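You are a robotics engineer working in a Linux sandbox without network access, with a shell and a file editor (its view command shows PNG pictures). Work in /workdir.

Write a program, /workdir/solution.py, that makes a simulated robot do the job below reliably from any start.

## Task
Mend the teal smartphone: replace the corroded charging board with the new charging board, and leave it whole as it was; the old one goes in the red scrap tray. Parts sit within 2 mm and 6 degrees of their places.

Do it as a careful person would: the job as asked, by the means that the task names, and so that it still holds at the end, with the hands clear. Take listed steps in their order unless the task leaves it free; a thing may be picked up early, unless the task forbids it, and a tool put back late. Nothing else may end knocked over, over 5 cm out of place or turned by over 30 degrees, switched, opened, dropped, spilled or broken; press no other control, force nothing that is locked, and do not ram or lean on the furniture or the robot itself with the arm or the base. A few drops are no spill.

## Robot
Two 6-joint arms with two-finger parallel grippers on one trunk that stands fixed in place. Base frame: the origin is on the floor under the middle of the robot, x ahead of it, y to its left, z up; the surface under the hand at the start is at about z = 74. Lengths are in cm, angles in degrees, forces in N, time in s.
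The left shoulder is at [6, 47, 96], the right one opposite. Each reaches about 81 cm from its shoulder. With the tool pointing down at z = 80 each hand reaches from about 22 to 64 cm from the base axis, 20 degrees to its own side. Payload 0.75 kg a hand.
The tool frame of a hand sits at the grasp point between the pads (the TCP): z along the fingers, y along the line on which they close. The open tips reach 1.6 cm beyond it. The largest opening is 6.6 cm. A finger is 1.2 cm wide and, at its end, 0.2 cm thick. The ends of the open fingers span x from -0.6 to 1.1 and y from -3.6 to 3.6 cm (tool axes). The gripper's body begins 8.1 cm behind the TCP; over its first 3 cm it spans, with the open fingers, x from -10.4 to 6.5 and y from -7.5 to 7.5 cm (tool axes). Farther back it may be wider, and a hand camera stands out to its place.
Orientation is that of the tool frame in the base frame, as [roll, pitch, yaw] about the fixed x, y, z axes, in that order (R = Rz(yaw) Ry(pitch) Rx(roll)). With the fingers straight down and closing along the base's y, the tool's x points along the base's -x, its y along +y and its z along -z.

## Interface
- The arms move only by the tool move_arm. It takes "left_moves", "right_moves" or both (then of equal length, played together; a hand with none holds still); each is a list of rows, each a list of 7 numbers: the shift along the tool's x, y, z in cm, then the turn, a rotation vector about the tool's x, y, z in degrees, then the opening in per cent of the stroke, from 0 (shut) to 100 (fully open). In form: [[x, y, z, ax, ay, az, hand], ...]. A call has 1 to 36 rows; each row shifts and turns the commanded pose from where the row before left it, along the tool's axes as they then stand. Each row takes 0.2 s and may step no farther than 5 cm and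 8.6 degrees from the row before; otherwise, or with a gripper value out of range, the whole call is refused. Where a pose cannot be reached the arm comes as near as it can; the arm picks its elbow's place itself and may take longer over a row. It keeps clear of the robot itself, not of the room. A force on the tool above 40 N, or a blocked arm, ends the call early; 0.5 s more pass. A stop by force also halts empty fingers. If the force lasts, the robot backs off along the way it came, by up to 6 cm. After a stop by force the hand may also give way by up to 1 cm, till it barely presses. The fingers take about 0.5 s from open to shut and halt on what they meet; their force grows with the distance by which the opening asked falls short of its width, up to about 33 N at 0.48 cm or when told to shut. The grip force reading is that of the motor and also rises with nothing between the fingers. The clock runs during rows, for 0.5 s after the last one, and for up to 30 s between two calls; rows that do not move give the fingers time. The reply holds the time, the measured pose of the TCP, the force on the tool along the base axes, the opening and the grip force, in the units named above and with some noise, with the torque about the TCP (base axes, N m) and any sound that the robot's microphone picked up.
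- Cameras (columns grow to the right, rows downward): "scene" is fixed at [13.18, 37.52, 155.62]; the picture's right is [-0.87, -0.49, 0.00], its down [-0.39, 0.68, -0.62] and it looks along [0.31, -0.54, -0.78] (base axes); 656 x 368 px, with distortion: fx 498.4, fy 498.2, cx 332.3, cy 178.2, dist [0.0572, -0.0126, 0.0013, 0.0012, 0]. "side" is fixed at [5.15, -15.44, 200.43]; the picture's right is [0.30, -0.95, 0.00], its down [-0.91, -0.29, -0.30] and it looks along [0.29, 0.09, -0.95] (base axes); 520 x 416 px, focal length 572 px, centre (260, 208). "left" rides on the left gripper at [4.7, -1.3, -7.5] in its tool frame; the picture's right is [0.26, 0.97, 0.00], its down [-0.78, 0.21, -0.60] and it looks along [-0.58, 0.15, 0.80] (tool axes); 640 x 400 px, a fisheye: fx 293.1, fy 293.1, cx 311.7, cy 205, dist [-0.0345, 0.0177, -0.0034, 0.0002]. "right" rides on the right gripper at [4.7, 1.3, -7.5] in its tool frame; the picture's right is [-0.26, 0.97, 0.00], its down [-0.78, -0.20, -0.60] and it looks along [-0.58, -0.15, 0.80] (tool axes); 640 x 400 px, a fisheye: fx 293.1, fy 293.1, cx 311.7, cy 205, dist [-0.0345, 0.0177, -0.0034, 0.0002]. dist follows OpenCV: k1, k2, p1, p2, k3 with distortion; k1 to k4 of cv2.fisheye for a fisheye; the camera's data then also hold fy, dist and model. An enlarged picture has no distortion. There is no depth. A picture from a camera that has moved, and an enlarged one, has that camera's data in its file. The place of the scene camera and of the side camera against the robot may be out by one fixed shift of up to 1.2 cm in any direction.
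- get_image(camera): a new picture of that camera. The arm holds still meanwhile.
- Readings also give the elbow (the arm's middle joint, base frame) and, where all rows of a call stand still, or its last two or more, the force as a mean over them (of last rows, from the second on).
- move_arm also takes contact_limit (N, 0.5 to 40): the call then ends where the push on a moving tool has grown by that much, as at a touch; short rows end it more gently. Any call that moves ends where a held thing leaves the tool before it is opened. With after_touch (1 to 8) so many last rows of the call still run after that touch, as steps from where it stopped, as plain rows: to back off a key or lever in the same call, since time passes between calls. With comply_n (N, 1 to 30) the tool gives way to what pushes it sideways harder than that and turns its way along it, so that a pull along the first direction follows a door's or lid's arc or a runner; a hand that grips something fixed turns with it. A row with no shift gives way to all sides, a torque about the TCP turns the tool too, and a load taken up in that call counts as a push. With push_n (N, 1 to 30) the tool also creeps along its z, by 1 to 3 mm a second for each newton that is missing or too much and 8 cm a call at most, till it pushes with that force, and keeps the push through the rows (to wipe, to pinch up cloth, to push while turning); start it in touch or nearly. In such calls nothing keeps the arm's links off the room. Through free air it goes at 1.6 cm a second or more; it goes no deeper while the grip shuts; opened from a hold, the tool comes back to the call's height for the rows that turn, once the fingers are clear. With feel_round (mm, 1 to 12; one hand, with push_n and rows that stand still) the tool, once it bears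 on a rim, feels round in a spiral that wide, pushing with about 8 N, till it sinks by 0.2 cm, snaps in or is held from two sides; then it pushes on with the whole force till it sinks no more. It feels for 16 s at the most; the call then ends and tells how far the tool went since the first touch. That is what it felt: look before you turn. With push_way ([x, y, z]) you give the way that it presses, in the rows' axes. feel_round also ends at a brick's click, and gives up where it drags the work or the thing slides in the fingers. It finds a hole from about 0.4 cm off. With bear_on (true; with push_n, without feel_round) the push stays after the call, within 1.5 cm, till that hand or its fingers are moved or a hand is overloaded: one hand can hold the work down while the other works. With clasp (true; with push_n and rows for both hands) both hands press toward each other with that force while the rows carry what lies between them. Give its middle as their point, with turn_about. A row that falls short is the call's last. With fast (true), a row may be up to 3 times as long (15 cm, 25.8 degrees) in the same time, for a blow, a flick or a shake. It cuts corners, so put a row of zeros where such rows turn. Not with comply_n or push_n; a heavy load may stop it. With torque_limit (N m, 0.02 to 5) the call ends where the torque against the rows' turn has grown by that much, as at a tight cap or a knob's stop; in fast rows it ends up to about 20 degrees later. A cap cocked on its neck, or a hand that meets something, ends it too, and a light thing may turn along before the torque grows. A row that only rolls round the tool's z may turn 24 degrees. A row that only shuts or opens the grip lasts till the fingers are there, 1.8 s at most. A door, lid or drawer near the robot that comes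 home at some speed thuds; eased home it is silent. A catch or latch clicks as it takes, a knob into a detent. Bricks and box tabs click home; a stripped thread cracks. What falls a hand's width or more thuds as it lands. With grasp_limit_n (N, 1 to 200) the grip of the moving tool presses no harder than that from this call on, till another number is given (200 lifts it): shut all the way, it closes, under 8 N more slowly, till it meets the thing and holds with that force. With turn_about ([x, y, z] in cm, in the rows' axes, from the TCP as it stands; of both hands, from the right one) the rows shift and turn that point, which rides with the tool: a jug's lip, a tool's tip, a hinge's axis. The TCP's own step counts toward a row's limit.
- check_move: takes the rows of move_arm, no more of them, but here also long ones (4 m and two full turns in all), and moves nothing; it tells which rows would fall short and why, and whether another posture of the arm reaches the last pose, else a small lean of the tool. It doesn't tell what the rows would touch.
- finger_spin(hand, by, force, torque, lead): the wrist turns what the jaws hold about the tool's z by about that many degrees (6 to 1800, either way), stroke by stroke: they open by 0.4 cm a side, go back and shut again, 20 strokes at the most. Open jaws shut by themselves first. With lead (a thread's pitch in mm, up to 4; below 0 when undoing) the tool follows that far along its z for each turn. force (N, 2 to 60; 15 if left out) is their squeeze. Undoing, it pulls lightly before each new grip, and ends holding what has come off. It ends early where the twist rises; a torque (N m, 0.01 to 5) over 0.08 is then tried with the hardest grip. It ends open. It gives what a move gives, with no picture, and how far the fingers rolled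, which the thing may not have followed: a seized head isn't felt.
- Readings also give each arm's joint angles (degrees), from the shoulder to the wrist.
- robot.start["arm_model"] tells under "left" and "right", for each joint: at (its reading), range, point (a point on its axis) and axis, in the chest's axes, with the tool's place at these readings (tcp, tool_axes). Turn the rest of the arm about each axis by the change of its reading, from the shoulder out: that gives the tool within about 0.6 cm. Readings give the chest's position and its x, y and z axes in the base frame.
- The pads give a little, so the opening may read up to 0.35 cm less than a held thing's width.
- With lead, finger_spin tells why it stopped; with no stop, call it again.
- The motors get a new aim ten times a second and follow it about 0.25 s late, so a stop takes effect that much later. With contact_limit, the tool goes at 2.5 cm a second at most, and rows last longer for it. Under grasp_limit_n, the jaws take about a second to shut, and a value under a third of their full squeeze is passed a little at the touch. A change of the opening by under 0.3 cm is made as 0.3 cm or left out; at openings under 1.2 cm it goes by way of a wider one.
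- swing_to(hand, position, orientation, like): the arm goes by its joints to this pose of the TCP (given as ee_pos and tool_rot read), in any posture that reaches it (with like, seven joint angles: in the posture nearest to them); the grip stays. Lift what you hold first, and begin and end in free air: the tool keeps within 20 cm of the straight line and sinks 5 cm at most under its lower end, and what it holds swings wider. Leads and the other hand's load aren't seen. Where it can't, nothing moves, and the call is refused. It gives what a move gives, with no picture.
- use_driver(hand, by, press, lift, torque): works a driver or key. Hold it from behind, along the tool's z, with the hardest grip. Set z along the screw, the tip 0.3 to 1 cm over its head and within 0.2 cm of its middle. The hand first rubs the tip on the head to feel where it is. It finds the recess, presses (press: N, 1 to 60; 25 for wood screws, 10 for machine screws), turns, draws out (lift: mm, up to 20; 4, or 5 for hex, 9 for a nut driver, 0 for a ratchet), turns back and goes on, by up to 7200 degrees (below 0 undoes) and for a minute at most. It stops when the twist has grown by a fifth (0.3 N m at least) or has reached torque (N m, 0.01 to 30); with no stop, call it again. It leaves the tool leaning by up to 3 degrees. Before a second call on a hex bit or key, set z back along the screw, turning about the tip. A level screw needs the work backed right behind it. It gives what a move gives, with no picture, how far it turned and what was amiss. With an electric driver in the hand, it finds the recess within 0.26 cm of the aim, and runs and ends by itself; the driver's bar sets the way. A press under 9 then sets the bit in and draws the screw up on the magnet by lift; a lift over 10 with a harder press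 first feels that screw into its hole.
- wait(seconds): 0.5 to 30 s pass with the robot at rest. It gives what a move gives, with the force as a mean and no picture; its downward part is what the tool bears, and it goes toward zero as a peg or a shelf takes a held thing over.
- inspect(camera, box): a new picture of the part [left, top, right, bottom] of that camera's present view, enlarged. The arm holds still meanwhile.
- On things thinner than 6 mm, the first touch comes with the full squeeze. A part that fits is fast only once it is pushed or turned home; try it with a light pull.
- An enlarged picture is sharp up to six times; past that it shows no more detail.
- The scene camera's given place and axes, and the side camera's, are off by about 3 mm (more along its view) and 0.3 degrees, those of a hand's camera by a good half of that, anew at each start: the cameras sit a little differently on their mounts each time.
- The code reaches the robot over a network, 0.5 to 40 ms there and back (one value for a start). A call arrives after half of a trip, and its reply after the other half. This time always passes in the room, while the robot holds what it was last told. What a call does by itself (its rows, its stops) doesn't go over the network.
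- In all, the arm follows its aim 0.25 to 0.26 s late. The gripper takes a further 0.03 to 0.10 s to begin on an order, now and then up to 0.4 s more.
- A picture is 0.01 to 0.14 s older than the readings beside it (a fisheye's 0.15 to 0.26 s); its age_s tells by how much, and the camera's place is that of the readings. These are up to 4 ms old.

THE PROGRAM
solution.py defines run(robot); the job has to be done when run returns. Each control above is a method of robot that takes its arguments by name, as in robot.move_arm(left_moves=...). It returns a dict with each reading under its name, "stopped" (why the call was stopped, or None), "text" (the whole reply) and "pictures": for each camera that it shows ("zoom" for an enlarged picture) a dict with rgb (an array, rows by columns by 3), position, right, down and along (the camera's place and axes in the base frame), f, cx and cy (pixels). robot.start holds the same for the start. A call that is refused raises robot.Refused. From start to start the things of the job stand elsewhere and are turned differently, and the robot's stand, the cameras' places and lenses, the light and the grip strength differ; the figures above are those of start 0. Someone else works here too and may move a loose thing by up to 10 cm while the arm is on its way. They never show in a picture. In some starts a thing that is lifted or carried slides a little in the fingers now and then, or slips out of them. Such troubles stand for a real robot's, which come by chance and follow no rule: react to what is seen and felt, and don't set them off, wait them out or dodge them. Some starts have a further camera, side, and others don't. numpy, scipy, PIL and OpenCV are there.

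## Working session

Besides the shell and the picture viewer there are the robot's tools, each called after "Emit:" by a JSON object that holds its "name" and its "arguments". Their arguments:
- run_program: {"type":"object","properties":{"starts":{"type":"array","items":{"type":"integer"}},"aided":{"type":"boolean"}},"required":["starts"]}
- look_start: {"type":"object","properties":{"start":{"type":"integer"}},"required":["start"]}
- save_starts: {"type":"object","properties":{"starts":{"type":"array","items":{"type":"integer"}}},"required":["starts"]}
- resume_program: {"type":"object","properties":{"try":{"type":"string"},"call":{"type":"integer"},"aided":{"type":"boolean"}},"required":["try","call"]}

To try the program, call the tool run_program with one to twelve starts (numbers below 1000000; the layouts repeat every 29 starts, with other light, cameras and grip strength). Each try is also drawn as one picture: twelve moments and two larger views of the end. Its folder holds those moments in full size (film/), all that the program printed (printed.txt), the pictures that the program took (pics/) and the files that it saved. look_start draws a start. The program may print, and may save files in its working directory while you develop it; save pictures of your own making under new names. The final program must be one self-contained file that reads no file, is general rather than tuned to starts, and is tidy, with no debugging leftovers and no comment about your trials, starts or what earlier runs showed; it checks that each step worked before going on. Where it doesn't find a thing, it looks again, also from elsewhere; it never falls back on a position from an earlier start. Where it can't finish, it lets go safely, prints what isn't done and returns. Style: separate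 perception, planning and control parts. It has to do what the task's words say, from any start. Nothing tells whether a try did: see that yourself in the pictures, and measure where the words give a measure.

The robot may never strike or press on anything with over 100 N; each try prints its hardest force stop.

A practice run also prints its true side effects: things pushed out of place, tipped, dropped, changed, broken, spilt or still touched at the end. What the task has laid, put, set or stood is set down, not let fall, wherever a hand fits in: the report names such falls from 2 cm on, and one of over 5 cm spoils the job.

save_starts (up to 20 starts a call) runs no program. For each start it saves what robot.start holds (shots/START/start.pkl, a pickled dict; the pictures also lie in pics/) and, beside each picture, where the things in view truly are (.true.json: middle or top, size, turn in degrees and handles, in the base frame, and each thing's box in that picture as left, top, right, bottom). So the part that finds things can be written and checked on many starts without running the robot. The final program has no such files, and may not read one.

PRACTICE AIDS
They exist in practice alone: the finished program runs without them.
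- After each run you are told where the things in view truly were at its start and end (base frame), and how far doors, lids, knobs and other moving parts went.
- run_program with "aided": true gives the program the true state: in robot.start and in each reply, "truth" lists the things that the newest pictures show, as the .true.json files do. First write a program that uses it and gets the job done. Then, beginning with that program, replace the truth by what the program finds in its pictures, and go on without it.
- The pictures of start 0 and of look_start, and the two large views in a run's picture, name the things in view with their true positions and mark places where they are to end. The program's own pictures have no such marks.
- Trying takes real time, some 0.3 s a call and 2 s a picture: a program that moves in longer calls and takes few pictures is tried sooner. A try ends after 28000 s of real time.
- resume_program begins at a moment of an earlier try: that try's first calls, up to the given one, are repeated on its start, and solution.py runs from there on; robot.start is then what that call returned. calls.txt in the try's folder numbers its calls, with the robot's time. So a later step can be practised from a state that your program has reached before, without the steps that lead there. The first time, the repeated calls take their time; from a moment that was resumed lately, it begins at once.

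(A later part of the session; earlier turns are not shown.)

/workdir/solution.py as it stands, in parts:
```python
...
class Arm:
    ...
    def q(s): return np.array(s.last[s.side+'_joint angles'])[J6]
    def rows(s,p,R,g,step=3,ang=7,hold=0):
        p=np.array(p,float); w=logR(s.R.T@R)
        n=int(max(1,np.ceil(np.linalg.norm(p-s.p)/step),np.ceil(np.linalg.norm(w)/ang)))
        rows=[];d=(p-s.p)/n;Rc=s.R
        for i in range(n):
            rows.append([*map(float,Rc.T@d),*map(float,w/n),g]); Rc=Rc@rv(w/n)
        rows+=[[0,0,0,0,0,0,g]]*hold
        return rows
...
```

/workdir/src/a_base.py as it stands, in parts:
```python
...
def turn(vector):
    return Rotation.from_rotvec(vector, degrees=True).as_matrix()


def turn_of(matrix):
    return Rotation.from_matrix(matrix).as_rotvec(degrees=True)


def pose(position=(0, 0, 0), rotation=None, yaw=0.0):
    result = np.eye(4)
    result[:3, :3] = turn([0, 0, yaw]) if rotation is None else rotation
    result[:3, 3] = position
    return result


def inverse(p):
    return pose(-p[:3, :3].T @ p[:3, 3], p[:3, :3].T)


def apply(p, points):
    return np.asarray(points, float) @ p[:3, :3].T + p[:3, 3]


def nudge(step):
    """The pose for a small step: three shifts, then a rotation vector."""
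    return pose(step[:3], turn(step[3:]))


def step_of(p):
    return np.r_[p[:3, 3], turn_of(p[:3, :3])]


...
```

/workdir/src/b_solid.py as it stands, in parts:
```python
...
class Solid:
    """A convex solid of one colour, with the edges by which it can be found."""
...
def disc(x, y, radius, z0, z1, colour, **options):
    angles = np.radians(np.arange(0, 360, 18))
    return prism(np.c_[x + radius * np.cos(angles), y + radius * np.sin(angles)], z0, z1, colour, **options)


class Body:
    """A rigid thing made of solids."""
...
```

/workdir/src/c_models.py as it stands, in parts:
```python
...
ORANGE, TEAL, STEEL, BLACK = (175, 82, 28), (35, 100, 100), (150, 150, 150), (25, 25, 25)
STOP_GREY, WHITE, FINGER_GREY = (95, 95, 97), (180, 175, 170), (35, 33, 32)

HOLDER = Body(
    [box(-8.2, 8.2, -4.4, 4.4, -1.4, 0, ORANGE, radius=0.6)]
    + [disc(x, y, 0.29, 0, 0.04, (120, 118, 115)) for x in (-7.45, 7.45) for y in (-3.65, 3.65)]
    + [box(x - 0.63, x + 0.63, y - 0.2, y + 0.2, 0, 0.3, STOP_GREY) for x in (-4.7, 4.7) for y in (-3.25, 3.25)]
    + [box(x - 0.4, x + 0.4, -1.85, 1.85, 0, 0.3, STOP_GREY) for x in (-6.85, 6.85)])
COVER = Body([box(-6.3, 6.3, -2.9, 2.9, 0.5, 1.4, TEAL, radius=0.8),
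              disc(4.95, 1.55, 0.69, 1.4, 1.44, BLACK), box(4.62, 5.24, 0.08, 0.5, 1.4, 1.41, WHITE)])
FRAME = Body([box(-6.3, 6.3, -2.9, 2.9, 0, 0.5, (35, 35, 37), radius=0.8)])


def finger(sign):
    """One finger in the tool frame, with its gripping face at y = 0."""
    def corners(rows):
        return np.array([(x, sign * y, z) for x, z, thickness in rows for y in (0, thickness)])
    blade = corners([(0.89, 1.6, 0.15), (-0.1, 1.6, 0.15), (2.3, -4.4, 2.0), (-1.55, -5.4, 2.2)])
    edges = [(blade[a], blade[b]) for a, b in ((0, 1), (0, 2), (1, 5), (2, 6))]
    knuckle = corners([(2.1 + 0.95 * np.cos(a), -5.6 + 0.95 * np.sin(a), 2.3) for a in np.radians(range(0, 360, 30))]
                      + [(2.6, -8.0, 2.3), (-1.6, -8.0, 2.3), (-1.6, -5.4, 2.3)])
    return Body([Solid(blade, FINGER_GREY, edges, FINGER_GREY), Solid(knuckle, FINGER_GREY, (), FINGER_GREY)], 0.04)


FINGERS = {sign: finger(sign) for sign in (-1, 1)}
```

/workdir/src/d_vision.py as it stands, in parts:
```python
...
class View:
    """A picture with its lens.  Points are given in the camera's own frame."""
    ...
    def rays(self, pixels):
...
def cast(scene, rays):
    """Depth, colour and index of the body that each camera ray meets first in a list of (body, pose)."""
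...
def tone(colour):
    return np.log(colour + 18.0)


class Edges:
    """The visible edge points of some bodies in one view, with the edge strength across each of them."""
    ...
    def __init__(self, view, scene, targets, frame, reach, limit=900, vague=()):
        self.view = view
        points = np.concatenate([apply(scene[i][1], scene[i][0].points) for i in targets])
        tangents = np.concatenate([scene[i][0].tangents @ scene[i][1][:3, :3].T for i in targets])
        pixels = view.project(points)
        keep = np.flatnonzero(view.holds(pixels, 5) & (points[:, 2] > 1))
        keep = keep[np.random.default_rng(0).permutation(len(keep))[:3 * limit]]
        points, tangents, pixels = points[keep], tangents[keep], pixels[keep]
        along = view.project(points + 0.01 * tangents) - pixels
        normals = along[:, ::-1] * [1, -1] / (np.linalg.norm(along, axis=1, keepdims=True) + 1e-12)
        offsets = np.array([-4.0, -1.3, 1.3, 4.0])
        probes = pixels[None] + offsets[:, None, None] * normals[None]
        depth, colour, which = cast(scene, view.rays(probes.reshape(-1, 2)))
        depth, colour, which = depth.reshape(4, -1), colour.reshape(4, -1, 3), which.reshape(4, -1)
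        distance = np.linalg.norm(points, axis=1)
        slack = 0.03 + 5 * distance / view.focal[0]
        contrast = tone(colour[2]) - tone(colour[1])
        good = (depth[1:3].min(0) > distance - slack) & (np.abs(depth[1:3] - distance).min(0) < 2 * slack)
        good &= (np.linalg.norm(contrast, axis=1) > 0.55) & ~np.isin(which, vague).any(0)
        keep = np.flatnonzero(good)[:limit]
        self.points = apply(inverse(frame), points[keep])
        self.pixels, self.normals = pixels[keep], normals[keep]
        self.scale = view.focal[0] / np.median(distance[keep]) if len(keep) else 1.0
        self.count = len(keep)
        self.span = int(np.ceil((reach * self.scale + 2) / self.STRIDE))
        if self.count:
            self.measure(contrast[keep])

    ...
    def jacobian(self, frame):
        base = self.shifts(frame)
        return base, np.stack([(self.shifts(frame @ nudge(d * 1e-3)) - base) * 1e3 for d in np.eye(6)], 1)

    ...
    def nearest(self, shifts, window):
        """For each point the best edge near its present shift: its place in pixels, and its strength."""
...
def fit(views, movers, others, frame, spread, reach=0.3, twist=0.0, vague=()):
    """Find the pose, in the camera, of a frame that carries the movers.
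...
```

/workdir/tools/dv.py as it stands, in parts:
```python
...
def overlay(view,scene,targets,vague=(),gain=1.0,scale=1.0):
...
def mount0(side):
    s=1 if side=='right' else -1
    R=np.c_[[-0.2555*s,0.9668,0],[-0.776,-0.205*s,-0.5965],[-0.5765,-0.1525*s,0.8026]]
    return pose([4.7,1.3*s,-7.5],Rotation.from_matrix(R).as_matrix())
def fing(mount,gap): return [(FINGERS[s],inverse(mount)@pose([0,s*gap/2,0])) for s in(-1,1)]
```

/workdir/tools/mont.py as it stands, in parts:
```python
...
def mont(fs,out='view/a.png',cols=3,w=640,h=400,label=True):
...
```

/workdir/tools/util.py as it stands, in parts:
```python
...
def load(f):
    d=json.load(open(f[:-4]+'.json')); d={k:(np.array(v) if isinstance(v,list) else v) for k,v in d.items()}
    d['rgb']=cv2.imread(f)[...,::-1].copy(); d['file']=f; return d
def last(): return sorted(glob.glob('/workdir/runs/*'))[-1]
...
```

View /workdir/view/a.png

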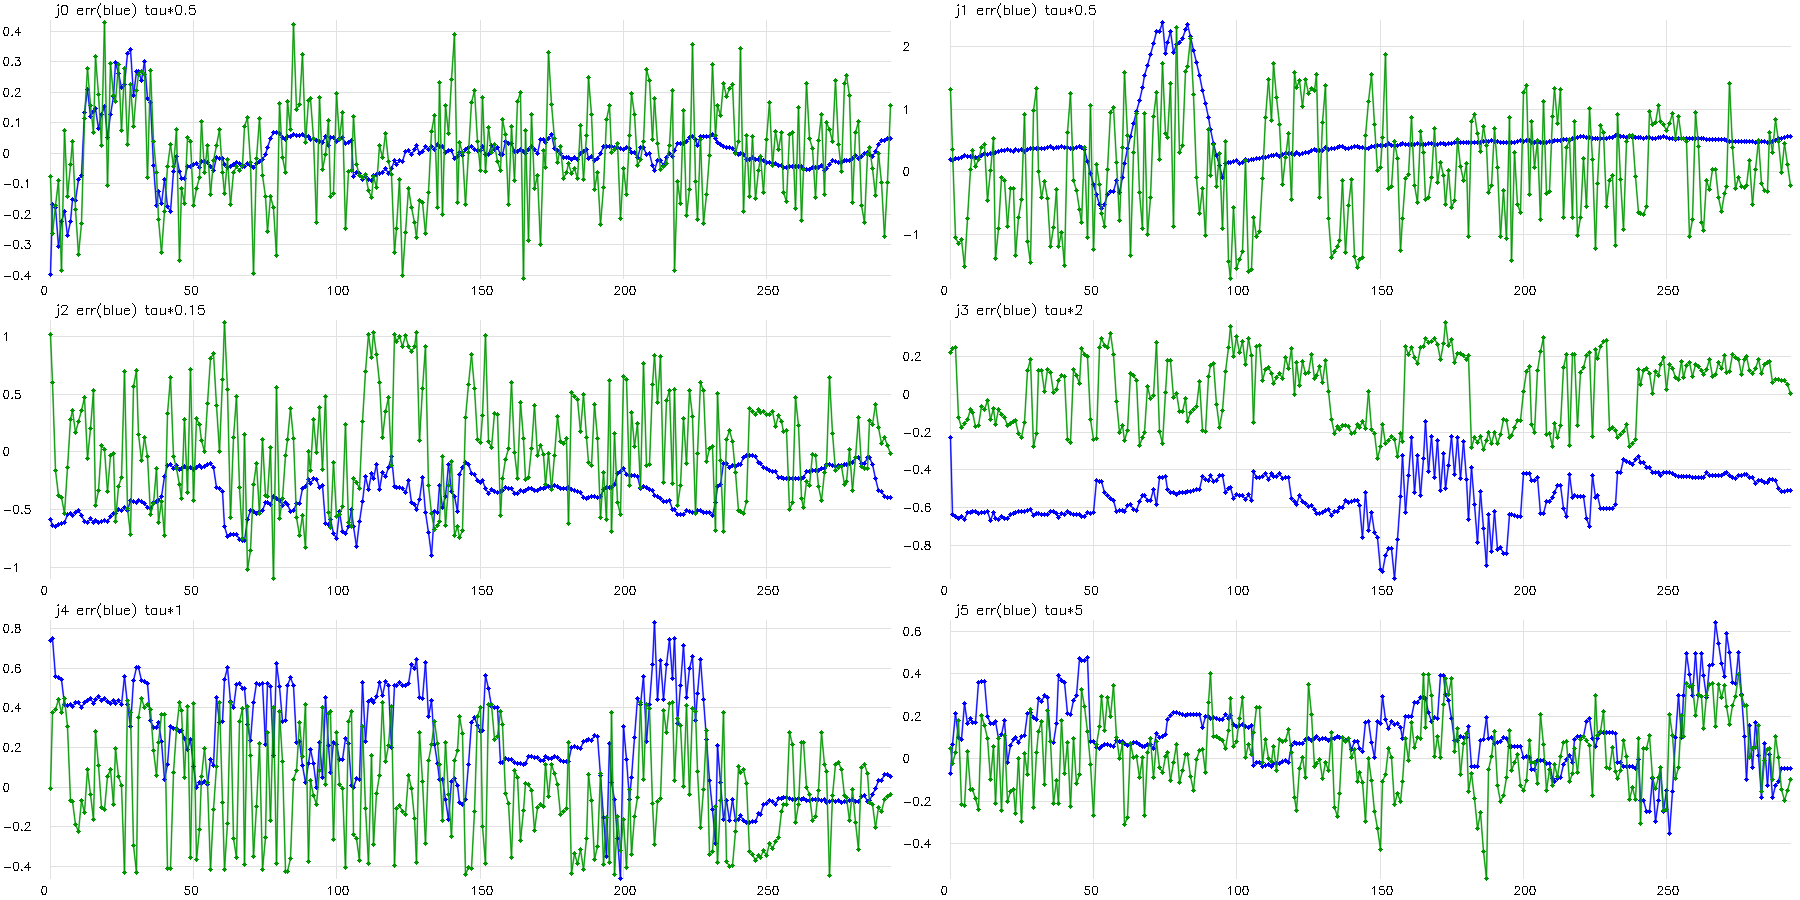

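```bash
cd /workdir; python3 - <<'E'
import re
s=open('src/d_vision.py').read()
s=s.replace("""        points, tangents, pixels = points[keep], tangents[keep], pixels[keep]
""","""        points, tangents, pixels = points[keep], tangents[keep], pixels[keep]
        self.index = keep  # DEV
""").replace("""        self.points = apply(inverse(frame), points[keep])
""","""        self.points = apply(inverse(frame), points[keep])
        self.index = self.index[keep]  # DEV
""")
open('src/d_vision.py','w').write(s)
E
cat >> tools/dv.py <<'E'
def resample(body,like,spacing):
    out=[np.zeros((0,3))]
    for s,t in zip(body.solids,like.solids):
        for (a,b),(c,d) in zip(s.edges,t.edges):
            n=max(1,int(np.linalg.norm(d-c)/spacing)); out.append(a+np.outer((np.arange(n)+0.5)/n,b-a))
    return np.concatenate(out)
class Lite:
    def __init__(s,solids): s.solids=solids
def adjust(build,P,sig,groups,windows=(4,3,2,1.5,1.2,1.0),spacing=0.1,verbose=True,pose_spread=(1,1,1,5,5,5)):
    """build(P)->dict name->solids.  groups: dicts views, frame, movers [(name,pose)], others, vague, (spread,prior)"""
    P=dict(P);P0=dict(P);names=[n for n in P if sig.get(n,sig.get('*',0))>0];n=len(names)
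    for g in groups: g.setdefault('prior',g['frame'].copy())
    for w in windows:
        B={k:Body(v,spacing) for k,v in build(P).items()}
        D={k:np.zeros((len(b.points),3,n)) for k,b in B.items()}
        for i,nm in enumerate(names):
            Q=dict(P);Q[nm]+=1e-3
            for k,v in build(Q).items(): D[k][:,:,i]=(resample(Lite(v),B[k],spacing)-B[k].points)*1e3
        N=n+6*len(groups);H=np.zeros((N,N));b=np.zeros(N);tot=fnd=0;rs=[]
        for i,nm in enumerate(names): k=1/sig.get(nm,sig.get('*'))**2;H[i,i]+=k;b[i]+=k*(P0[nm]-P[nm])
        for gi,g in enumerate(groups):
            ix=np.r_[np.arange(n),n+6*gi+np.arange(6)];k=1/np.array(g.get('spread',pose_spread),float)**2
            H[ix[n:],ix[n:]]+=k;b[ix[n:]]-=k*step_of(inverse(g['prior'])@g['frame'])
            for vi,v in enumerate(g['views']):
                mv=g['movers'][vi] if isinstance(g['movers'],dict) else g['movers']
                vague=g.get('vague',[]);scene=[(B[m],g['frame']@p) for m,p in mv]+g.get('others',[])+vague
                e=Edges(v,scene,range(len(mv)),g['frame'],3*w/v.focal[0]*12,limit=2500,vague=list(range(len(scene)-len(vague),len(scene))))
                if e.count<5: continue
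                sh,J=e.jacobian(g['frame']);pl,st=e.nearest(sh,w);r=pl-sh
                dP=np.concatenate([np.einsum('ij,njk->nik',p[:3,:3],D[m]) for m,p in mv])[e.index]
                A=np.c_[np.einsum('ni,nik->nk',J[:,:3],dP),J];wt=st*np.exp(-0.5*(r/w)**2)*(st>0.2)/(3*w)**2
                H[np.ix_(ix,ix)]+=A.T@(A*wt[:,None]);b[ix]+=A.T@(wt*r);tot+=e.count;ok=(abs(r)<1.5)&(st>0.3);fnd+=ok.sum();rs.append(r[ok])
        d=np.linalg.solve(H,b)
        for i,nm in enumerate(names): P[nm]+=d[i]
        for gi,g in enumerate(groups): g['frame']=g['frame']@nudge(d[n+6*gi:n+6*gi+6])
    sd=np.sqrt(np.diag(np.linalg.inv(H)))
    if verbose:
        print('support',round(fnd/tot,3),tot,'rms',np.concatenate(rs).std().round(3))
        print('; '.join(f'{nm} {P[nm]:.3f}({sd[i]*1000:.0f})' for i,nm in enumerate(names)))
    return P
E
cat > /tmp/a.py <<'E'
exec(open('tools/dv.py').read())
d='runs/008_start8'
st,log=pickle.load(open(d+'/log.pkl','rb'))
fs=sorted(glob.glob(d+'/pics/*zoom.png'))
def fb(P,sign):
    c=lambda rows:np.array([(x,sign*y,z) for x,y,z in rows])
    bl=c([(P['x1'],0,1.6),(P['x1'],P['t'],1.6),(P['x0'],0,1.6),(P['x0'],P['t'],1.6),(P['xa'],0,-3.4),(P['xa'],P['ta'],-3.4),(P['xb'],0,-3.4),(P['xb'],P['ta'],-3.4)])
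    return [Solid(bl,FINGER_GREY,[(bl[a],bl[b]) for a,b in ((0,1),(0,2),(1,5),(2,6),(0,4))],FINGER_GREY),finger(sign).solids[1]]
build=lambda P:{s:fb(P,s) for s in(-1,1)}
P=dict(x1=0.89,x0=-0.1,t=0.15,xa=2.05,ta=1.7,xb=-1.1)
gaps={'right':[6.6,4.97,3.3,1.62,0.58],'left':[6.6,4.97,3.3,1.68,0.58]}
G=[]
for j,side in enumerate(('right','left')):
    vs=[View(load(f)) for f in fs[15*j:15*j+15]]
    mv={i:[(s,pose([0,s*gaps[side][i//3]/2,0])) for s in(-1,1)] for i in range(15)}
    m=mount0(side)
    if j==0: m[:3,3]+=[0.03,-0.05,-0.06]
    else: m[:3,3]+=[0.03,0,0.08]
    G.append(dict(views=vs,frame=inverse(m),movers=mv,spread=[.2,.2,.2,.3,.3,.3]))
P=adjust(build,P,{'*':0.3,'x1':0},G,windows=(20,14,10,6,4,3,2,1.5,1.2),spacing=0.04)
for g,side in zip(G,('right','left')): print(inverse(g['frame'])[:3,3],turn_of(inverse(g['frame'])[:3,:3]@mount0(side)[:3,:3].T))
B={k:Body(v,0.04) for k,v in build(P).items()}
mont([overlay(g['views'][i],[(B[s],g['frame']@p) for s,p in g['movers'][i]],[0,1],gain=1.5) for g in G for i in(0,6,12)],cols=3,w=480,h=480)
E
python3 /tmp/a.py
cat > /tmp/b.py <<'E'
exec(open('tools/dv.py').read())
def build(P):
    g=type('g',(),P)
    return dict(h=[box(-g.L,g.L,-g.W,g.W,-1.4,0,ORANGE,radius=g.r)]+[disc(x*g.sx,y*g.sy,g.sr,0,g.sh,(120,118,115)) for x in(-1,1) for y in(-1,1)]
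      +[box(x*g.ax-g.al,x*g.ax+g.al,y*g.ay-g.aw,y*g.ay+g.aw,0,g.ah,STOP_GREY,side=(45,45,45)) for x in(-1,1) for y in(-1,1)]
      +[box(x*g.bx-g.bw,x*g.bx+g.bw,-g.bl,g.bl,0,g.ah,STOP_GREY,side=(45,45,45)) for x in(-1,1)],
      c=[box(g.cx-g.cL,g.cx+g.cL,g.cy-g.cW,g.cy+g.cW,g.c0,g.c1,TEAL,radius=g.cr,side=(60,70,70)),disc(g.lx,g.ly,g.lr,1.3,g.lz,BLACK),box(g.fx0,g.fx1,g.fy0,g.fy1,g.c1,g.c1+.01,WHITE),
        box(-6.3,6.3,-2.9,2.9,0,g.c0,(35,35,37),radius=0.8)])
P=dict(L=8.2,W=4.4,r=.6,sx=7.45,sy=3.65,sr=.29,sh=.04,ax=4.7,al=.6,ay=3.25,aw=.2,ah=.4,bx=6.85,bw=.4,bl=1.85,cx=0,cy=0,cL=6.3,cW=2.9,c0=.5,c1=1.4,cr=.8,lx=4.95,ly=1.55,lr=.69,lz=1.44,fx0=4.62,fx1=5.24,fy0=.08,fy1=.5)
out=pickle.load(open('/tmp/jig.pkl','rb'));W=pose([48.8,-14.5,75.4])
G=[]
for k,(fs,fr) in enumerate(out):
    vs=[View(load(f)) for f in fs]
    if k==1:
        fr=inverse(vs[0].pose)@W@nudge([-0.44,0.5,-0.2,2.5,1,2])
        fr=fit(vs,[(b,np.eye(4)) for b in (HOLDER,COVER,FRAME)],[],fr,[1,1,1,4,4,4],reach=0.6,vague=fing(mount0('right'),6.6)).frame
    G.append(dict(views=vs,frame=fr,movers=[('h',np.eye(4)),('c',np.eye(4))],vague=fing(mount0('right'),6.6)))
P=adjust(build,P,{'*':0.2,'cL':0},G)
for g in G: print(step_of(inverse(W)@g['views'][0].pose@g['frame']))
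E
python3 /tmp/b.py
```

```text
support 0.644 7801 rms 0.564
x0 -0.114(5); t 0.172(5); xa 1.894(21); ta 2.330(22); xb -0.806(24)
[ 4.801  1.259 -7.598] [-0.066 -0.062  0.115]
[ 4.737 -1.199 -7.512] [ 0.151  0.156 -0.067]
support 0.855 11829 rms 0.351
L 8.200(8); W 4.391(5); r 0.572(18); sx 7.423(7); sy 3.613(5); sr 0.293(3); sh 0.093(15); ax 4.607(8); al 0.608(7); ay 3.246(5); aw 0.197(4); ah 0.431(13); bx 6.850(7); bw 0.397(4); bl 1.811(6); cx -0.008(5); cy 0.004(3); cW 2.901(3); c0 0.463(21); c1 1.363(14); cr 0.766(15); lx 4.990(12); ly 1.552(6); lr 0.709(4); lz 1.384(19); fx0 4.671(14); fx1 5.295(15); fy0 0.091(11); fy1 0.507(10)
[-0.434  0.405 -0.175  2.347  1.212  1.944]
[-0.383  0.699 -0.108  3.161  1.188  1.974]
[-0.409  0.016 -0.334  1.312  1.323  1.435]
[-0.41   0.308 -0.123  1.873  1.124  1.683]
[-0.385  0.255 -0.201  2.331  1.     1.785]
```

View /workdir/view/a.png

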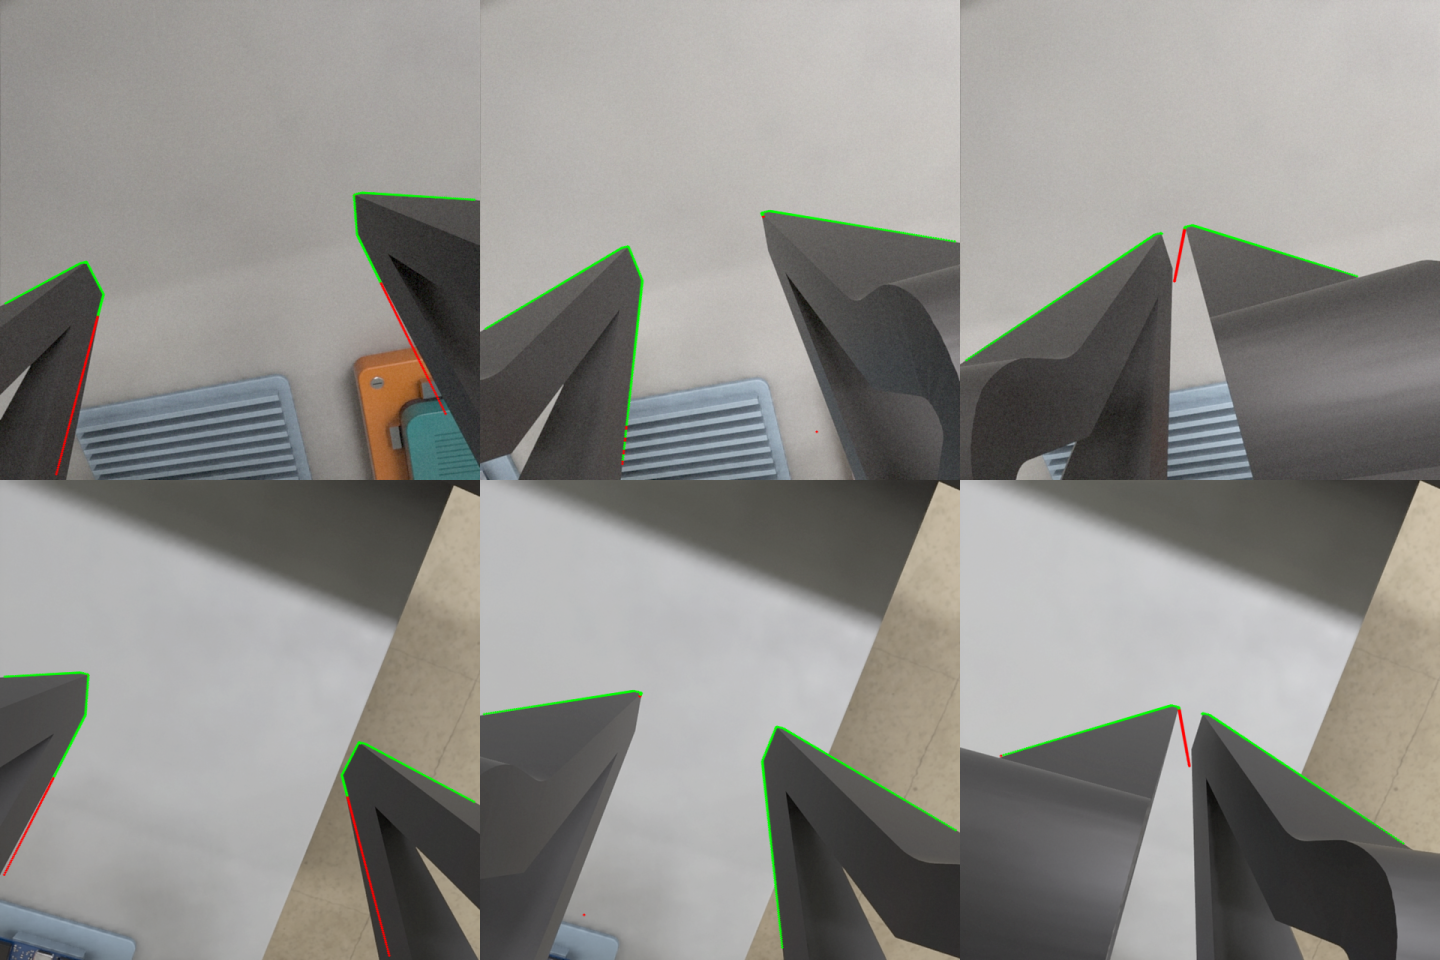

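```bash
cd /workdir; python3 - <<'E'
s=open('src/d_vision.py').read()
a=s.index("        offsets = np.array([-4.0");b=s.index("        keep = np.flatnonzero(good)")
s=s[:a]+"""        offsets = np.array([0, -1.3, 1.3, -5.0, 5.0])
        probes = pixels[None] + offsets[:, None, None] * normals[None]
        depth, colour, which = cast(scene, view.rays(probes.reshape(-1, 2)))
        depth, colour, which = depth.reshape(5, -1), colour.reshape(5, -1, 3), which.reshape(5, -1)
        distance = np.linalg.norm(points, axis=1)
        contrast = tone(colour[2]) - tone(colour[1])
        good = (depth[0] > distance - 0.01) & ~np.isin(which, vague).any(0)
        good &= np.linalg.norm(contrast, axis=1) > 0.55
"""+s[b:]
open('src/d_vision.py','w').write(s)
s=open('/tmp/a.py').read()
s=s.replace("(P['xa'],0,-3.4)","(P['xa'],P['yi'],-3.4)").replace("(P['xb'],0,-3.4)","(P['xb'],P['yi'],-3.4)").replace("xb=-1.1)","xb=-1.1,yi=0.4)").replace("ta=1.7","ta=2.2").replace("xa=2.05","xa=1.95").replace(",finger(sign).solids[1]]",",kn(P,sign)]")
s=s.replace("def fb(","""def kn(P,sign):
    c=np.array([(P['kx']+P['kr']*np.cos(a),sign*(y+0.05*np.sin(a)),P['kz']+P['kr']*np.sin(a)) for a in np.radians(range(0,360,20)) for y in(P['k0'],P['k1'])])
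    return Solid(c,FINGER_GREY,[(c[2*i],c[2*i+1]) for i in range(18)]+[(c[2*i+1],c[(2*i+3)%36]) for i in range(18)],FINGER_GREY)
def fb(""").replace("yi=0.4)","yi=0.4,kx=1.9,kz=-5.3,kr=1.1,k0=0.6,k1=2.9)")
open('/tmp/a.py','w').write(s)
E
python3 /tmp/a.py; python3 /tmp/b.py
```

```text
support 0.877 8673 rms 0.569
x0 -0.112(4); t 0.182(5); xa 1.859(20); ta 2.380(18); xb -1.944(23); yi 0.517(4); kx 1.879(244); kz -5.311(275); kr 1.077(213); k0 0.600(300); k1 2.900(300)
[ 4.783  1.261 -7.633] [-0.097  0.122  0.072]
[ 4.715 -1.245 -7.542] [-0.043  0.337 -0.152]
support 0.818 13790 rms 0.377
L 8.202(8); W 4.386(4); r 0.568(18); sx 7.421(8); sy 3.611(5); sr 0.290(4); sh 0.107(17); ax 4.607(8); al 0.608(7); ay 3.239(4); aw 0.199(3); ah 0.438(12); bx 6.851(6); bw 0.395(4); bl 1.808(6); cx -0.008(6); cy 0.003(3); cW 2.898(2); c0 0.460(21); c1 1.374(15); cr 0.772(13); lx 4.959(16); ly 1.550(6); lr 0.707(5); lz 1.435(26); fx0 4.665(15); fx1 5.288(15); fy0 0.091(11); fy1 0.505(10)
[-0.435  0.406 -0.168  2.293  1.278  1.945]
[-0.383  0.7   -0.102  3.097  1.253  1.972]
[-0.416  0.018 -0.327  1.258  1.376  1.433]
[-0.409  0.306 -0.129  2.129  1.158  1.69 ]
[-0.384  0.255 -0.206  2.065  0.954  1.799]
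```

View /workdir/view/a.png

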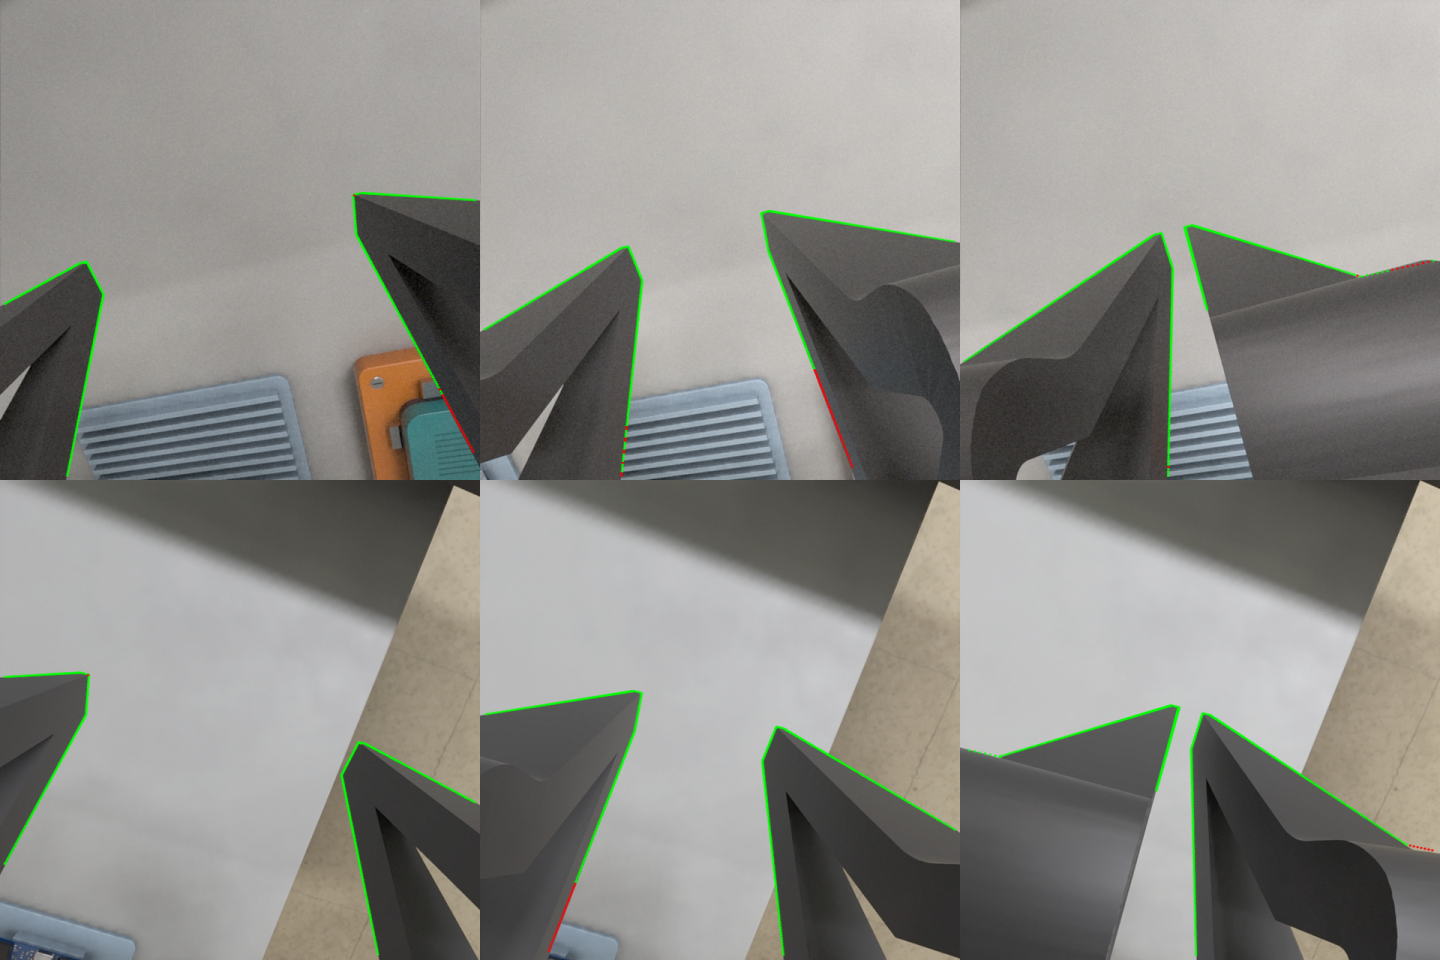

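```bash
cd /workdir; python3 - <<'E'
s=open('/tmp/a.py').read()
s=s.replace("(P['x0'],0,1.6),(P['x0'],P['t'],1.6)","(P['x0'],P['y0'],P['z0']),(P['x0'],P['t'],P['z0'])").replace("yi=0.4,","yi=0.5,yb=0.5,z0=1.6,y0=0,").replace("(P['xb'],P['yi'],-3.4)","(P['xb'],P['yb'],-3.4)").replace("xb=-1.1","xb=-1.9").replace("ta=2.2","ta=2.38").replace("xa=1.95","xa=1.86")
s=s.replace("build=lambda P:{s:fb(P,s) for s in(-1,1)}","""def sh(sol,d): return Solid(sol.corners+d,FINGER_GREY,[(a+d,b+d) for a,b in sol.edges],FINGER_GREY)
build=lambda P:{(s,j,i):[sh(x,np.array([0,s*P.get(f'g{j}{i}',0)/2,0])) for x in fb(P,s)] for s in(-1,1) for j in(0,1) for i in range(5)}""")
s=s.replace("mv={i:[(s,pose","mv={i:[((s,j,i//3),pose").replace("G=[]","G=[];P.update({f'g{j}{i}':0 for j in(0,1) for i in range(1,5)})").replace("{'*':0.3,'x1':0}","{'*':0.3,'x1':0,'k0':0,'k1':0,'kx':0,'kz':0,'kr':0,**{f'g{j}{i}':0.03 for j in(0,1) for i in range(1,5)}}").replace("(20,14,10,6,4,3,2,1.5,1.2)","(14,8,4,2,1.5,1.2)")
open('/tmp/a.py','w').write(s)
E
python3 /tmp/a.py
```

```text
support 0.981 8815 rms 0.376
x0 -0.100(5); t 0.177(5); xa 1.881(10); ta 2.415(18); xb -1.877(19); yi 0.530(4); yb 0.496(6); z0 1.568(11); y0 -0.008(2); g01 0.030(4); g02 -0.005(3); g03 -0.029(3); g04 0.010(3); g11 0.030(4); g12 -0.005(4); g13 0.011(3); g14 0.008(3)
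[ 4.84   1.297 -7.601] [ 0.068 -0.269  0.187]
[ 4.776 -1.278 -7.512] [-0.201 -0.066 -0.259]
```

```bash
cd /workdir; python3 - <<'E'
s=open('src/c_models.py').read()
a=s.index("HOLDER = Body(");b=s.index("FINGERS =")
s=s[:a]+'''HOLDER = Body(
    [box(-8.2, 8.2, -4.39, 4.39, -1.4, 0, ORANGE, radius=0.58)]
    + [disc(x, y, 0.29, 0, 0.1, (120, 118, 115)) for x in (-7.42, 7.42) for y in (-3.61, 3.61)]
    + [box(x - 0.6, x + 0.6, y - 0.2, y + 0.2, 0, 0.44, STOP_GREY, side=(45, 45, 45))
       for x in (-4.6, 4.6) for y in (-3.24, 3.24)]
    + [box(x - 0.4, x + 0.4, -1.8, 1.8, 0, 0.44, STOP_GREY, side=(45, 45, 45)) for x in (-6.85, 6.85)])
COVER = Body([box(-6.3, 6.3, -2.9, 2.9, 0.46, 1.38, TEAL, radius=0.78, side=(50, 75, 75)),
              disc(4.97, 1.55, 0.7, 1.38, 1.42, BLACK), box(4.67, 5.29, 0.09, 0.5, 1.38, 1.39, WHITE)])
FRAME = Body([box(-6.3, 6.3, -2.9, 2.9, 0, 0.46, (35, 35, 37), radius=0.78)])


def finger(sign):
    """One finger in the tool frame, with the gripping edge of its tip at y = 0."""
    blade = np.array([(0.89, 0, 1.6), (0.89, 0.18, 1.6), (-0.1, 0, 1.57), (-0.1, 0.18, 1.57),
                      (1.88, 0.53, -3.4), (1.88, 2.41, -3.4), (-1.88, 0.5, -3.4), (-1.88, 2.41, -3.4)]) * [1, sign, 1]
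    edges = [(blade[a], blade[b]) for a, b in ((0, 1), (0, 2), (1, 5), (2, 6), (0, 4))]
    profile = [(1.9 + 1.1 * np.cos(a), -5.3 + 1.1 * np.sin(a)) for a in np.radians(range(0, 360, 30))]
    profile += [(1.9, -3.4), (-1.9, -3.4), (-2.6, -5.5), (-2.6, -8.0), (2.6, -8.0)]
    knuckle = np.array([(x, sign * y, z) for x, z in profile for y in (0.55, 3.0)])
    return Body([Solid(blade, FINGER_GREY, edges, FINGER_GREY), Solid(knuckle, FINGER_GREY, (), FINGER_GREY)], 0.04)


'''+s[b:]
open('src/c_models.py','w').write(s)
E
cat > src/f_kin.py <<'E'
# ----------------------------------------------------------------------------- control

class Chain:
    """The kinematics of one arm, in the base frame."""

    LIVE = [0, 1, 3, 4, 5, 6]

    def __init__(self, start, side):
        model = start["arm_model"][side]
        chest = np.array(start["chest position"]).round(1)
        self.zero = np.array(model["at"])[self.LIVE]
        self.range = np.array(model["range"])[self.LIVE]
        self.points = np.array(model["point"])[self.LIVE] + chest
        self.axes = np.array(model["axis"])[self.LIVE]
        self.axes /= np.linalg.norm(self.axes, axis=1, keepdims=True)
        self.tool = pose(model["tcp"] + chest, Rotation.from_matrix(np.transpose(model["tool_axes"])).as_matrix())
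        self.shoulder = self.points[1]

    def forward(self, joints):
        """The tool's pose and its Jacobian, per degree."""
        carried, axes, points = np.eye(4), [], []
        for axis, point, rotation in zip(self.axes, self.points, turn(self.axes * (joints - self.zero)[:, None])):
            axes.append(carried[:3, :3] @ axis)
            points.append(apply(carried, point))
            carried = carried @ pose(point - rotation @ point, rotation)
        tool = carried @ self.tool
        return tool, np.c_[np.radians(np.cross(axes, tool[:3, 3] - np.array(points))), axes].T

    def solve(self, tool, joints):
        for _ in range(80):
            now, jacobian = self.forward(joints)
            step = np.linalg.solve(jacobian.T @ jacobian + 1e-5 * np.eye(6), jacobian.T @ miss(tool, now))
            joints = joints + step * min(1.0, 15 / (np.abs(step).max() + 1e-12))
            if np.abs(step).max() < 1e-4:
                break
        return joints


def miss(goal, now):
    """The shift and the turn, along the outer axes, that lead from one pose to another."""
    return np.r_[goal[:3, 3] - now[:3, 3], turn_of(goal[:3, :3] @ now[:3, :3].T)]


E
cat > tools/ex.py <<'E'
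import pickle
np.set_printoptions(precision=3,suppress=True,linewidth=200)
class Log:
    def __init__(s,robot): s.r=robot; s.log=[]; s.start=robot.start; s.Refused=robot.Refused; s.n=0
    def __getattr__(s,n):
        def f(**k):
            r=getattr(s.r,n)(**k); s.n+=1; s.log.append((n,k,{a:b for a,b in r.items() if a!='pictures'})); return r
        return f
    def note(s,**k): s.log.append(('note',k,s.n))
    def save(s): pickle.dump(({a:b for a,b in s.start.items() if a!='pictures'},s.log),open('log.pkl','wb'))
def down(yaw=0,pitch=0,roll=0): return turn([0,0,yaw])@turn([0,pitch,0])@turn([roll,0,0])@np.diag([-1.,1,-1])
TIP=pose([0.4,0,1.59])
class X:
    """exploration hand; poses of the finger tips in the holder frame"""
    def __init__(s,robot,side,W):
        s.r=robot;s.side=side;s.k=Chain(robot.start,side);s.take(robot.start);s.aim=s.read.copy();s.g=100
        s.m0=inverse(s.k.tool)@View(robot.start['pictures'][side]).pose;s.mount=s.m0.copy();s.fix=inverse(W);s.scene=[HOLDER,FRAME,COVER]
    def take(s,r):
        a=s.side;s.last=r;s.read=pose(r[a+'_ee_pos'],Rotation.from_euler('xyz',r[a+'_tool_rot'],degrees=True).as_matrix())
        s.q=s.k.solve(s.read,np.array(r[a+'_joint angles'])[s.k.LIVE]);s.gap=r[a+'_finger_gap']
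    def tip(s): return s.fix@s.read@TIP
    def send(s,aims,g=None,hold=0,step=3,**kw):
        s.g=s.g if g is None else g;rows=[]
        for aim in aims:
            d=miss(aim,s.aim);n=int(max(1,np.ceil(np.linalg.norm(d[:3])/step),np.ceil(np.linalg.norm(d[3:])/7)))
            for i in range(n):
                nx=pose(s.aim[:3,3]+d[:3]/n,turn(d[3:]/n)@s.aim[:3,:3]);rows.append([*map(float,step_of(inverse(s.aim)@nx)),s.g]);s.aim=nx
        rows+=[[0,0,0,0,0,0,s.g]]*hold
        for k in range(0,len(rows),36): s.take(s.r.move_arm(**{s.side+'_moves':rows[k:k+36]},**kw))
        if s.last['stopped'] or 'sound' in s.last['text'] or 'hear' in s.last['text']: print('  !!',s.last['stopped'],[l for l in s.last['text'].split('\n') if not l.startswith(('left_','right_','chest','time','left j','right j'))])
    def grip(s,g,**kw): s.send([],g*100/6.6,hold=4,**kw)
    def goal(s,p,R): return inverse(s.fix)@pose(p,R)@inverse(TIP)
    def go(s,p,R,**kw): s.send([s.goal(p,R)],**kw)
    def off(s): return s.k.solve(s.aim,s.q)-s.q
    def settle(s,p,R,n=8,tol=0.04,ztol=0.1):
        for i in range(n):
            G=s.goal(p,R);e=miss(G,s.read)
            if np.abs(e[:2]).max()<tol and abs(e[2])<ztol and np.abs(e[3:]).max()<0.7: break
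            dq=s.k.solve(G,s.q)-s.q;o=s.off();qa=s.q+o+dq*0.8
            if dq[1]>0.1: qa[1]=s.q[1]+max(o[1],0.1)+dq[1]*0.7
            elif dq[1]<-0.15: qa[1]=s.q[1]+min(o[1],-1.6)+dq[1]*0.7
            else: qa[1]=s.q[1]-0.5
            s.send([s.k.forward(qa)[0]])
        s.show(f'settle {i}',p,R)
    def show(s,t,p=None,R=None):
        T=s.tip();print(s.r.n,t,'tip',T[:3,3],'rot',turn_of(T[:3,:3]@(down() if R is None else R).T).round(1),'err',None if p is None else T[:3,3]-p,'off',s.off().round(1),'F',s.last[s.side+'_force'],'gap',s.gap,s.last[s.side+'_grip_force'])
    def fingers(s,gap=None): return [(FINGERS[k],inverse(s.mount)@pose([0,k*(s.gap if gap is None else gap)/2,0])) for k in(-1,1)]
    def shot(s,box):
        r=s.r.inspect(camera=s.side,box=[int(b) for b in box]);s.truth={t['name']:t for t in r.get('truth',[])};return View(r['pictures']['zoom'])
    def calib(s):
        vs=[];s.grip(6.6);v=s.shot([170,60,470,260]);mv=[(FINGERS[k],pose([0,k*s.gap/2,0])) for k in(-1,1)]
        r=fit([v],mv,[],inverse(s.mount),[.2,.2,.2,.2,.2,.2],reach=0.35);s.mount=inverse(r.frame);print('mount',s.mount[:3,3],r.support,r.count)
    def look(s,box=(160,0,480,300),reach=0.4,vague=(),extra=()):
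        v=s.shot(box);cam=v.pose@inverse(s.m0)
        fr=inverse(s.fix@cam@s.mount);fr0=fr
        for rr in ([reach,reach/2,0.3] if reach>1 else [reach]):
            r=fit([v],[(b,np.eye(4)) for b in s.scene],[],fr,[.5,.5,.5,3,3,3],reach=rr,twist=4*(rr>1),vague=s.fingers()+list(vague));fr=r.frame
        if r.support>0.5: s.fix=inverse(fr)@inverse(s.mount)@inverse(cam)
        print(s.r.n,'look',round(r.support,2),r.count,'change',miss(inverse(fr)@inverse(s.mount)@TIP,inverse(fr0)@inverse(s.mount)@TIP))
        s.r.note(frame=fr,mount=s.mount,gap=s.gap,side=s.side)
        for b in extra: s.shot(b);s.r.note(frame=fr,mount=s.mount,gap=s.gap,side=s.side)
        return v
    def slide(s,d,steps=1,**kw):
        a=s.aim.copy();a[:3,3]+=s.fix[:3,:3].T@np.array(d,float);s.send([a],step=np.linalg.norm(d)/steps+1e-6,**kw)
E
cat > tools/mk.sh <<'E'
#!/bin/bash
cat src/[a-f]_*.py tools/ex.py $1 > solution.py
E
chmod +x tools/mk.sh
cat > /tmp/e1.py <<'E'
def run(robot):
    robot=Log(robot)
    h=X(robot,'right',pose([48.8,-14.5,75.4]))
    h.go([-16,-8,8],down(0,10));h.calib()
    h.go([-1,0,8],down(),hold=2);h.look(reach=2)
    h.go([0,0,4],down(),hold=2);h.look()
    h.settle([0,0,2.5],down());h.look()
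    h.settle([0,0,1.7],down());h.look()
    h.settle([0,0,0.75],down());h.look()
    h.grip(0);h.show('grip');h.look()
    for i in range(8):
        h.slide([0,0,0.5]);h.show('lift')
    h.scene=[HOLDER]
    h.look();print(h.truth)
    h.slide([0,0,4]);h.show('lift');h.look();print(h.truth)
    pic=robot.get_image(camera='scene')
    robot.save()
E
tools/mk.sh /tmp/e1.py
```

```text
(no output)
```

Emit:
{"name": "run_program", "arguments": {"starts": [8], "aided": true}}

```text
start 8: the program ran to its end; ended at 30 s after 43 calls; force stops 0; side effects: sp cover is still touched; picture: runs/009_start8/film.png
truly, at the start (base frame, cm): new charging board middle [43.0, -2.0, 75.3], turned -90.0 degrees; smartphone frame middle [48.8, -14.5, 76.0], turned -90.0 degrees; teal back cover middle [48.8, -14.5, 76.3], turned -90.0 degrees; scrap top [53.5, -0.5, 74.4], turned -90.0 degrees; display module middle [45.5, -41.2, 75.3], turned -90.0 degrees; round loudspeaker middle [56.0, -41.2, 75.4], turned -90.0 degrees; earpiece capsule middle [45.5, -47.3, 75.3], turned -90.0 degrees; white torch lamp middle [45.5, -52.0, 75.4], turned -90.0 degrees; grey chassis middle [58.0, -49.0, 75.7], turned -90.0 degrees; rubber keypad middle [45.5, -58.0, 75.4], turned -90.0 degrees; front housing middle [58.0, -58.0, 75.6], turned -90.0 degrees; smartphone leaflet middle [72.3, -15.0, 87.3], turned -93.0 degrees; red scrap tray middle [53.5, -0.5, 75.1], turned -90.0 degrees
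truly, at the end (base frame, cm): new charging board middle [43.0, -2.0, 75.3], turned -90.0 degrees; white battery middle [47.9, -14.5, 76.0], turned -90.0 degrees; square loudspeaker middle [43.8, -13.0, 76.2], turned -90.0 degrees; charging coil middle [48.0, -14.5, 76.2], turned -90.0 degrees; smartphone frame middle [48.8, -14.5, 76.0], turned -90.0 degrees; amber link cable middle [47.8, -15.3, 75.9], turned -90.0 degrees; connector guard middle [43.8, -15.1, 76.4], turned -90.0 degrees; teal back cover middle [48.4, -14.9, 81.9], turned -90.0 degrees; corroded charging board middle [43.8, -14.5, 75.9], turned -90.0 degrees; scrap top [53.5, -0.5, 74.4], turned -90.0 degrees; red scrap tray middle [53.5, -0.5, 75.1], turned -90.0 degrees; smartphone leaflet middle [72.3, -15.0, 87.3], turned -93.0 degrees; display module middle [45.5, -41.2, 75.3], turned -90.0 degrees; round loudspeaker middle [56.0, -41.2, 75.4], turned -90.0 degrees; earpiece capsule middle [45.5, -47.3, 75.3], turned -90.0 degrees; grey chassis middle [58.0, -49.0, 75.7], turned -90.0 degrees
white torch lamp': {'name': 'white torch lamp', 'centre': [45.5, -52.0, 75.4], 'size': [1.2, 1.2, 0.6], 'yaw': -90.0, 'tilt': 0, 'foot_top_z': [75.1, 75.6]}, 'rubber keypad': {'name': 'rubber keypad', 'centre': [45.5, -58.0, 75.4], 'size': [4.4, 4.2, 0.6], 'yaw': -90.0, 'tilt': 0, 'foot_top_z': [75.1, 75.7]}, 'front housing': {'name': 'front housing', 'centre': [58.0, -58.0, 75.6], 'size': [5.4, 12.4, 1.0], 'yaw': -90.0, 'tilt': 0, 'foot_top_z': [75.1, 76.1]}}
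41 lift tip [-0.551 -0.123  6.23 ] rot [-1.3  1.9  0.1] err None off [-0.1 -2.2 -0.1  0.6  0.2 -0.2] F [-3.1, -0.9, -8.0] gap 5.7 33.2
42 look 0.02 900 change [ 0.104  0.018 -0.019 -0.028  0.     0.028]
{'new charging board': {'name': 'new charging board', 'centre': [43.0, -2.0, 75.3], 'size': [5.0, 1.8, 0.5], 'yaw': -90.0, 'tilt': 0, 'foot_top_z': [75.1, 75.6]}, 'smartphone frame': {'name': 'smartphone frame', 'centre': [48.8, -14.5, 76.0], 'size': [5.8, 12.6, 1.1], 'yaw': -90.0, 'tilt': 0, 'foot_top_z': [75.4, 76.5]}, 'teal back cover': {'name': 'teal back cover', 'centre': [48.4, -14.8, 81.9], 'size': [5.8, 12.6, 1.0], 'yaw': -90.0, 'tilt': 5, 'foot_top_z': [80.8, 83.0]}, 'scrap': {'name': 'scrap', 'top': [53.5, -0.5, 74.4], 'size': [11.9, 8.4], 'yaw': -90.0}, 'red scrap tray': {'name': 'red scrap tray', 'centre': [53.5, -0.5, 75.1], 'size': [12.5, 9.0, 2.2], 'yaw': -90.0, 'tilt': 0, 'foot_top_z': [74.0, 76.2]}, 'smartphone leaflet': {'name': 'smartphone leaflet', 'centre': [72.3, -15.0, 87.3], 'size': [42.0, 19.3, 26.5], 'yaw': -93.0, 'tilt': 0, 'foot_top_z': [74.0, 100.5]}, 'display module': {'name': 'display module', 'centre': [45.5, -41.2, 75.3], 'size': [4.0, 5.0, 0.4], 'yaw': -90.0, 'tilt': 0, 'foot_top_z': [75.1, 75.5]}, 'round loudspeaker': {'name': 'round loudspeaker', 'centre': [56.0, -41.2, 75.4], 'size': [2.0, 2.0, 0.5], 'yaw': -90.0, 'tilt': 0, 'foot_top_z': [75.1, 75.6]}, 'earpiece capsule': {'name': 'earpiece capsule', 'centre': [45.5, -47.3, 75.3], 'size': [1.8, 0.9, 0.4], 'yaw': -90.0, 'tilt': 0, 'foot_top_z': [75.1, 75.5]}, 'grey chassis': {'name': 'grey chassis', 'centre': [58.0, -49.0, 75.7], 'size': [5.4, 12.4, 1.1], 'yaw': -90.0, 'tilt': 0, 'foot_top_z': [75.1, 76.2]}, 'white torch lamp': {'name': 'white torch lamp', 'centre': [45.5, -52.0, 75.4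], 'size': [1.2, 1.2, 0.6], 'yaw': -90.0, 'tilt': 0, 'foot_top_z': [75.1, 75.6]}, 'rubber keypad': {'name': 'rubber keypad', 'centre': [45.5, -58.0, 75.4], 'size': [4.4, 4.2, 0.6], 'yaw': -90.0, 'tilt': 0, 'foot_top_z': [75.1, 75.7]}}
```

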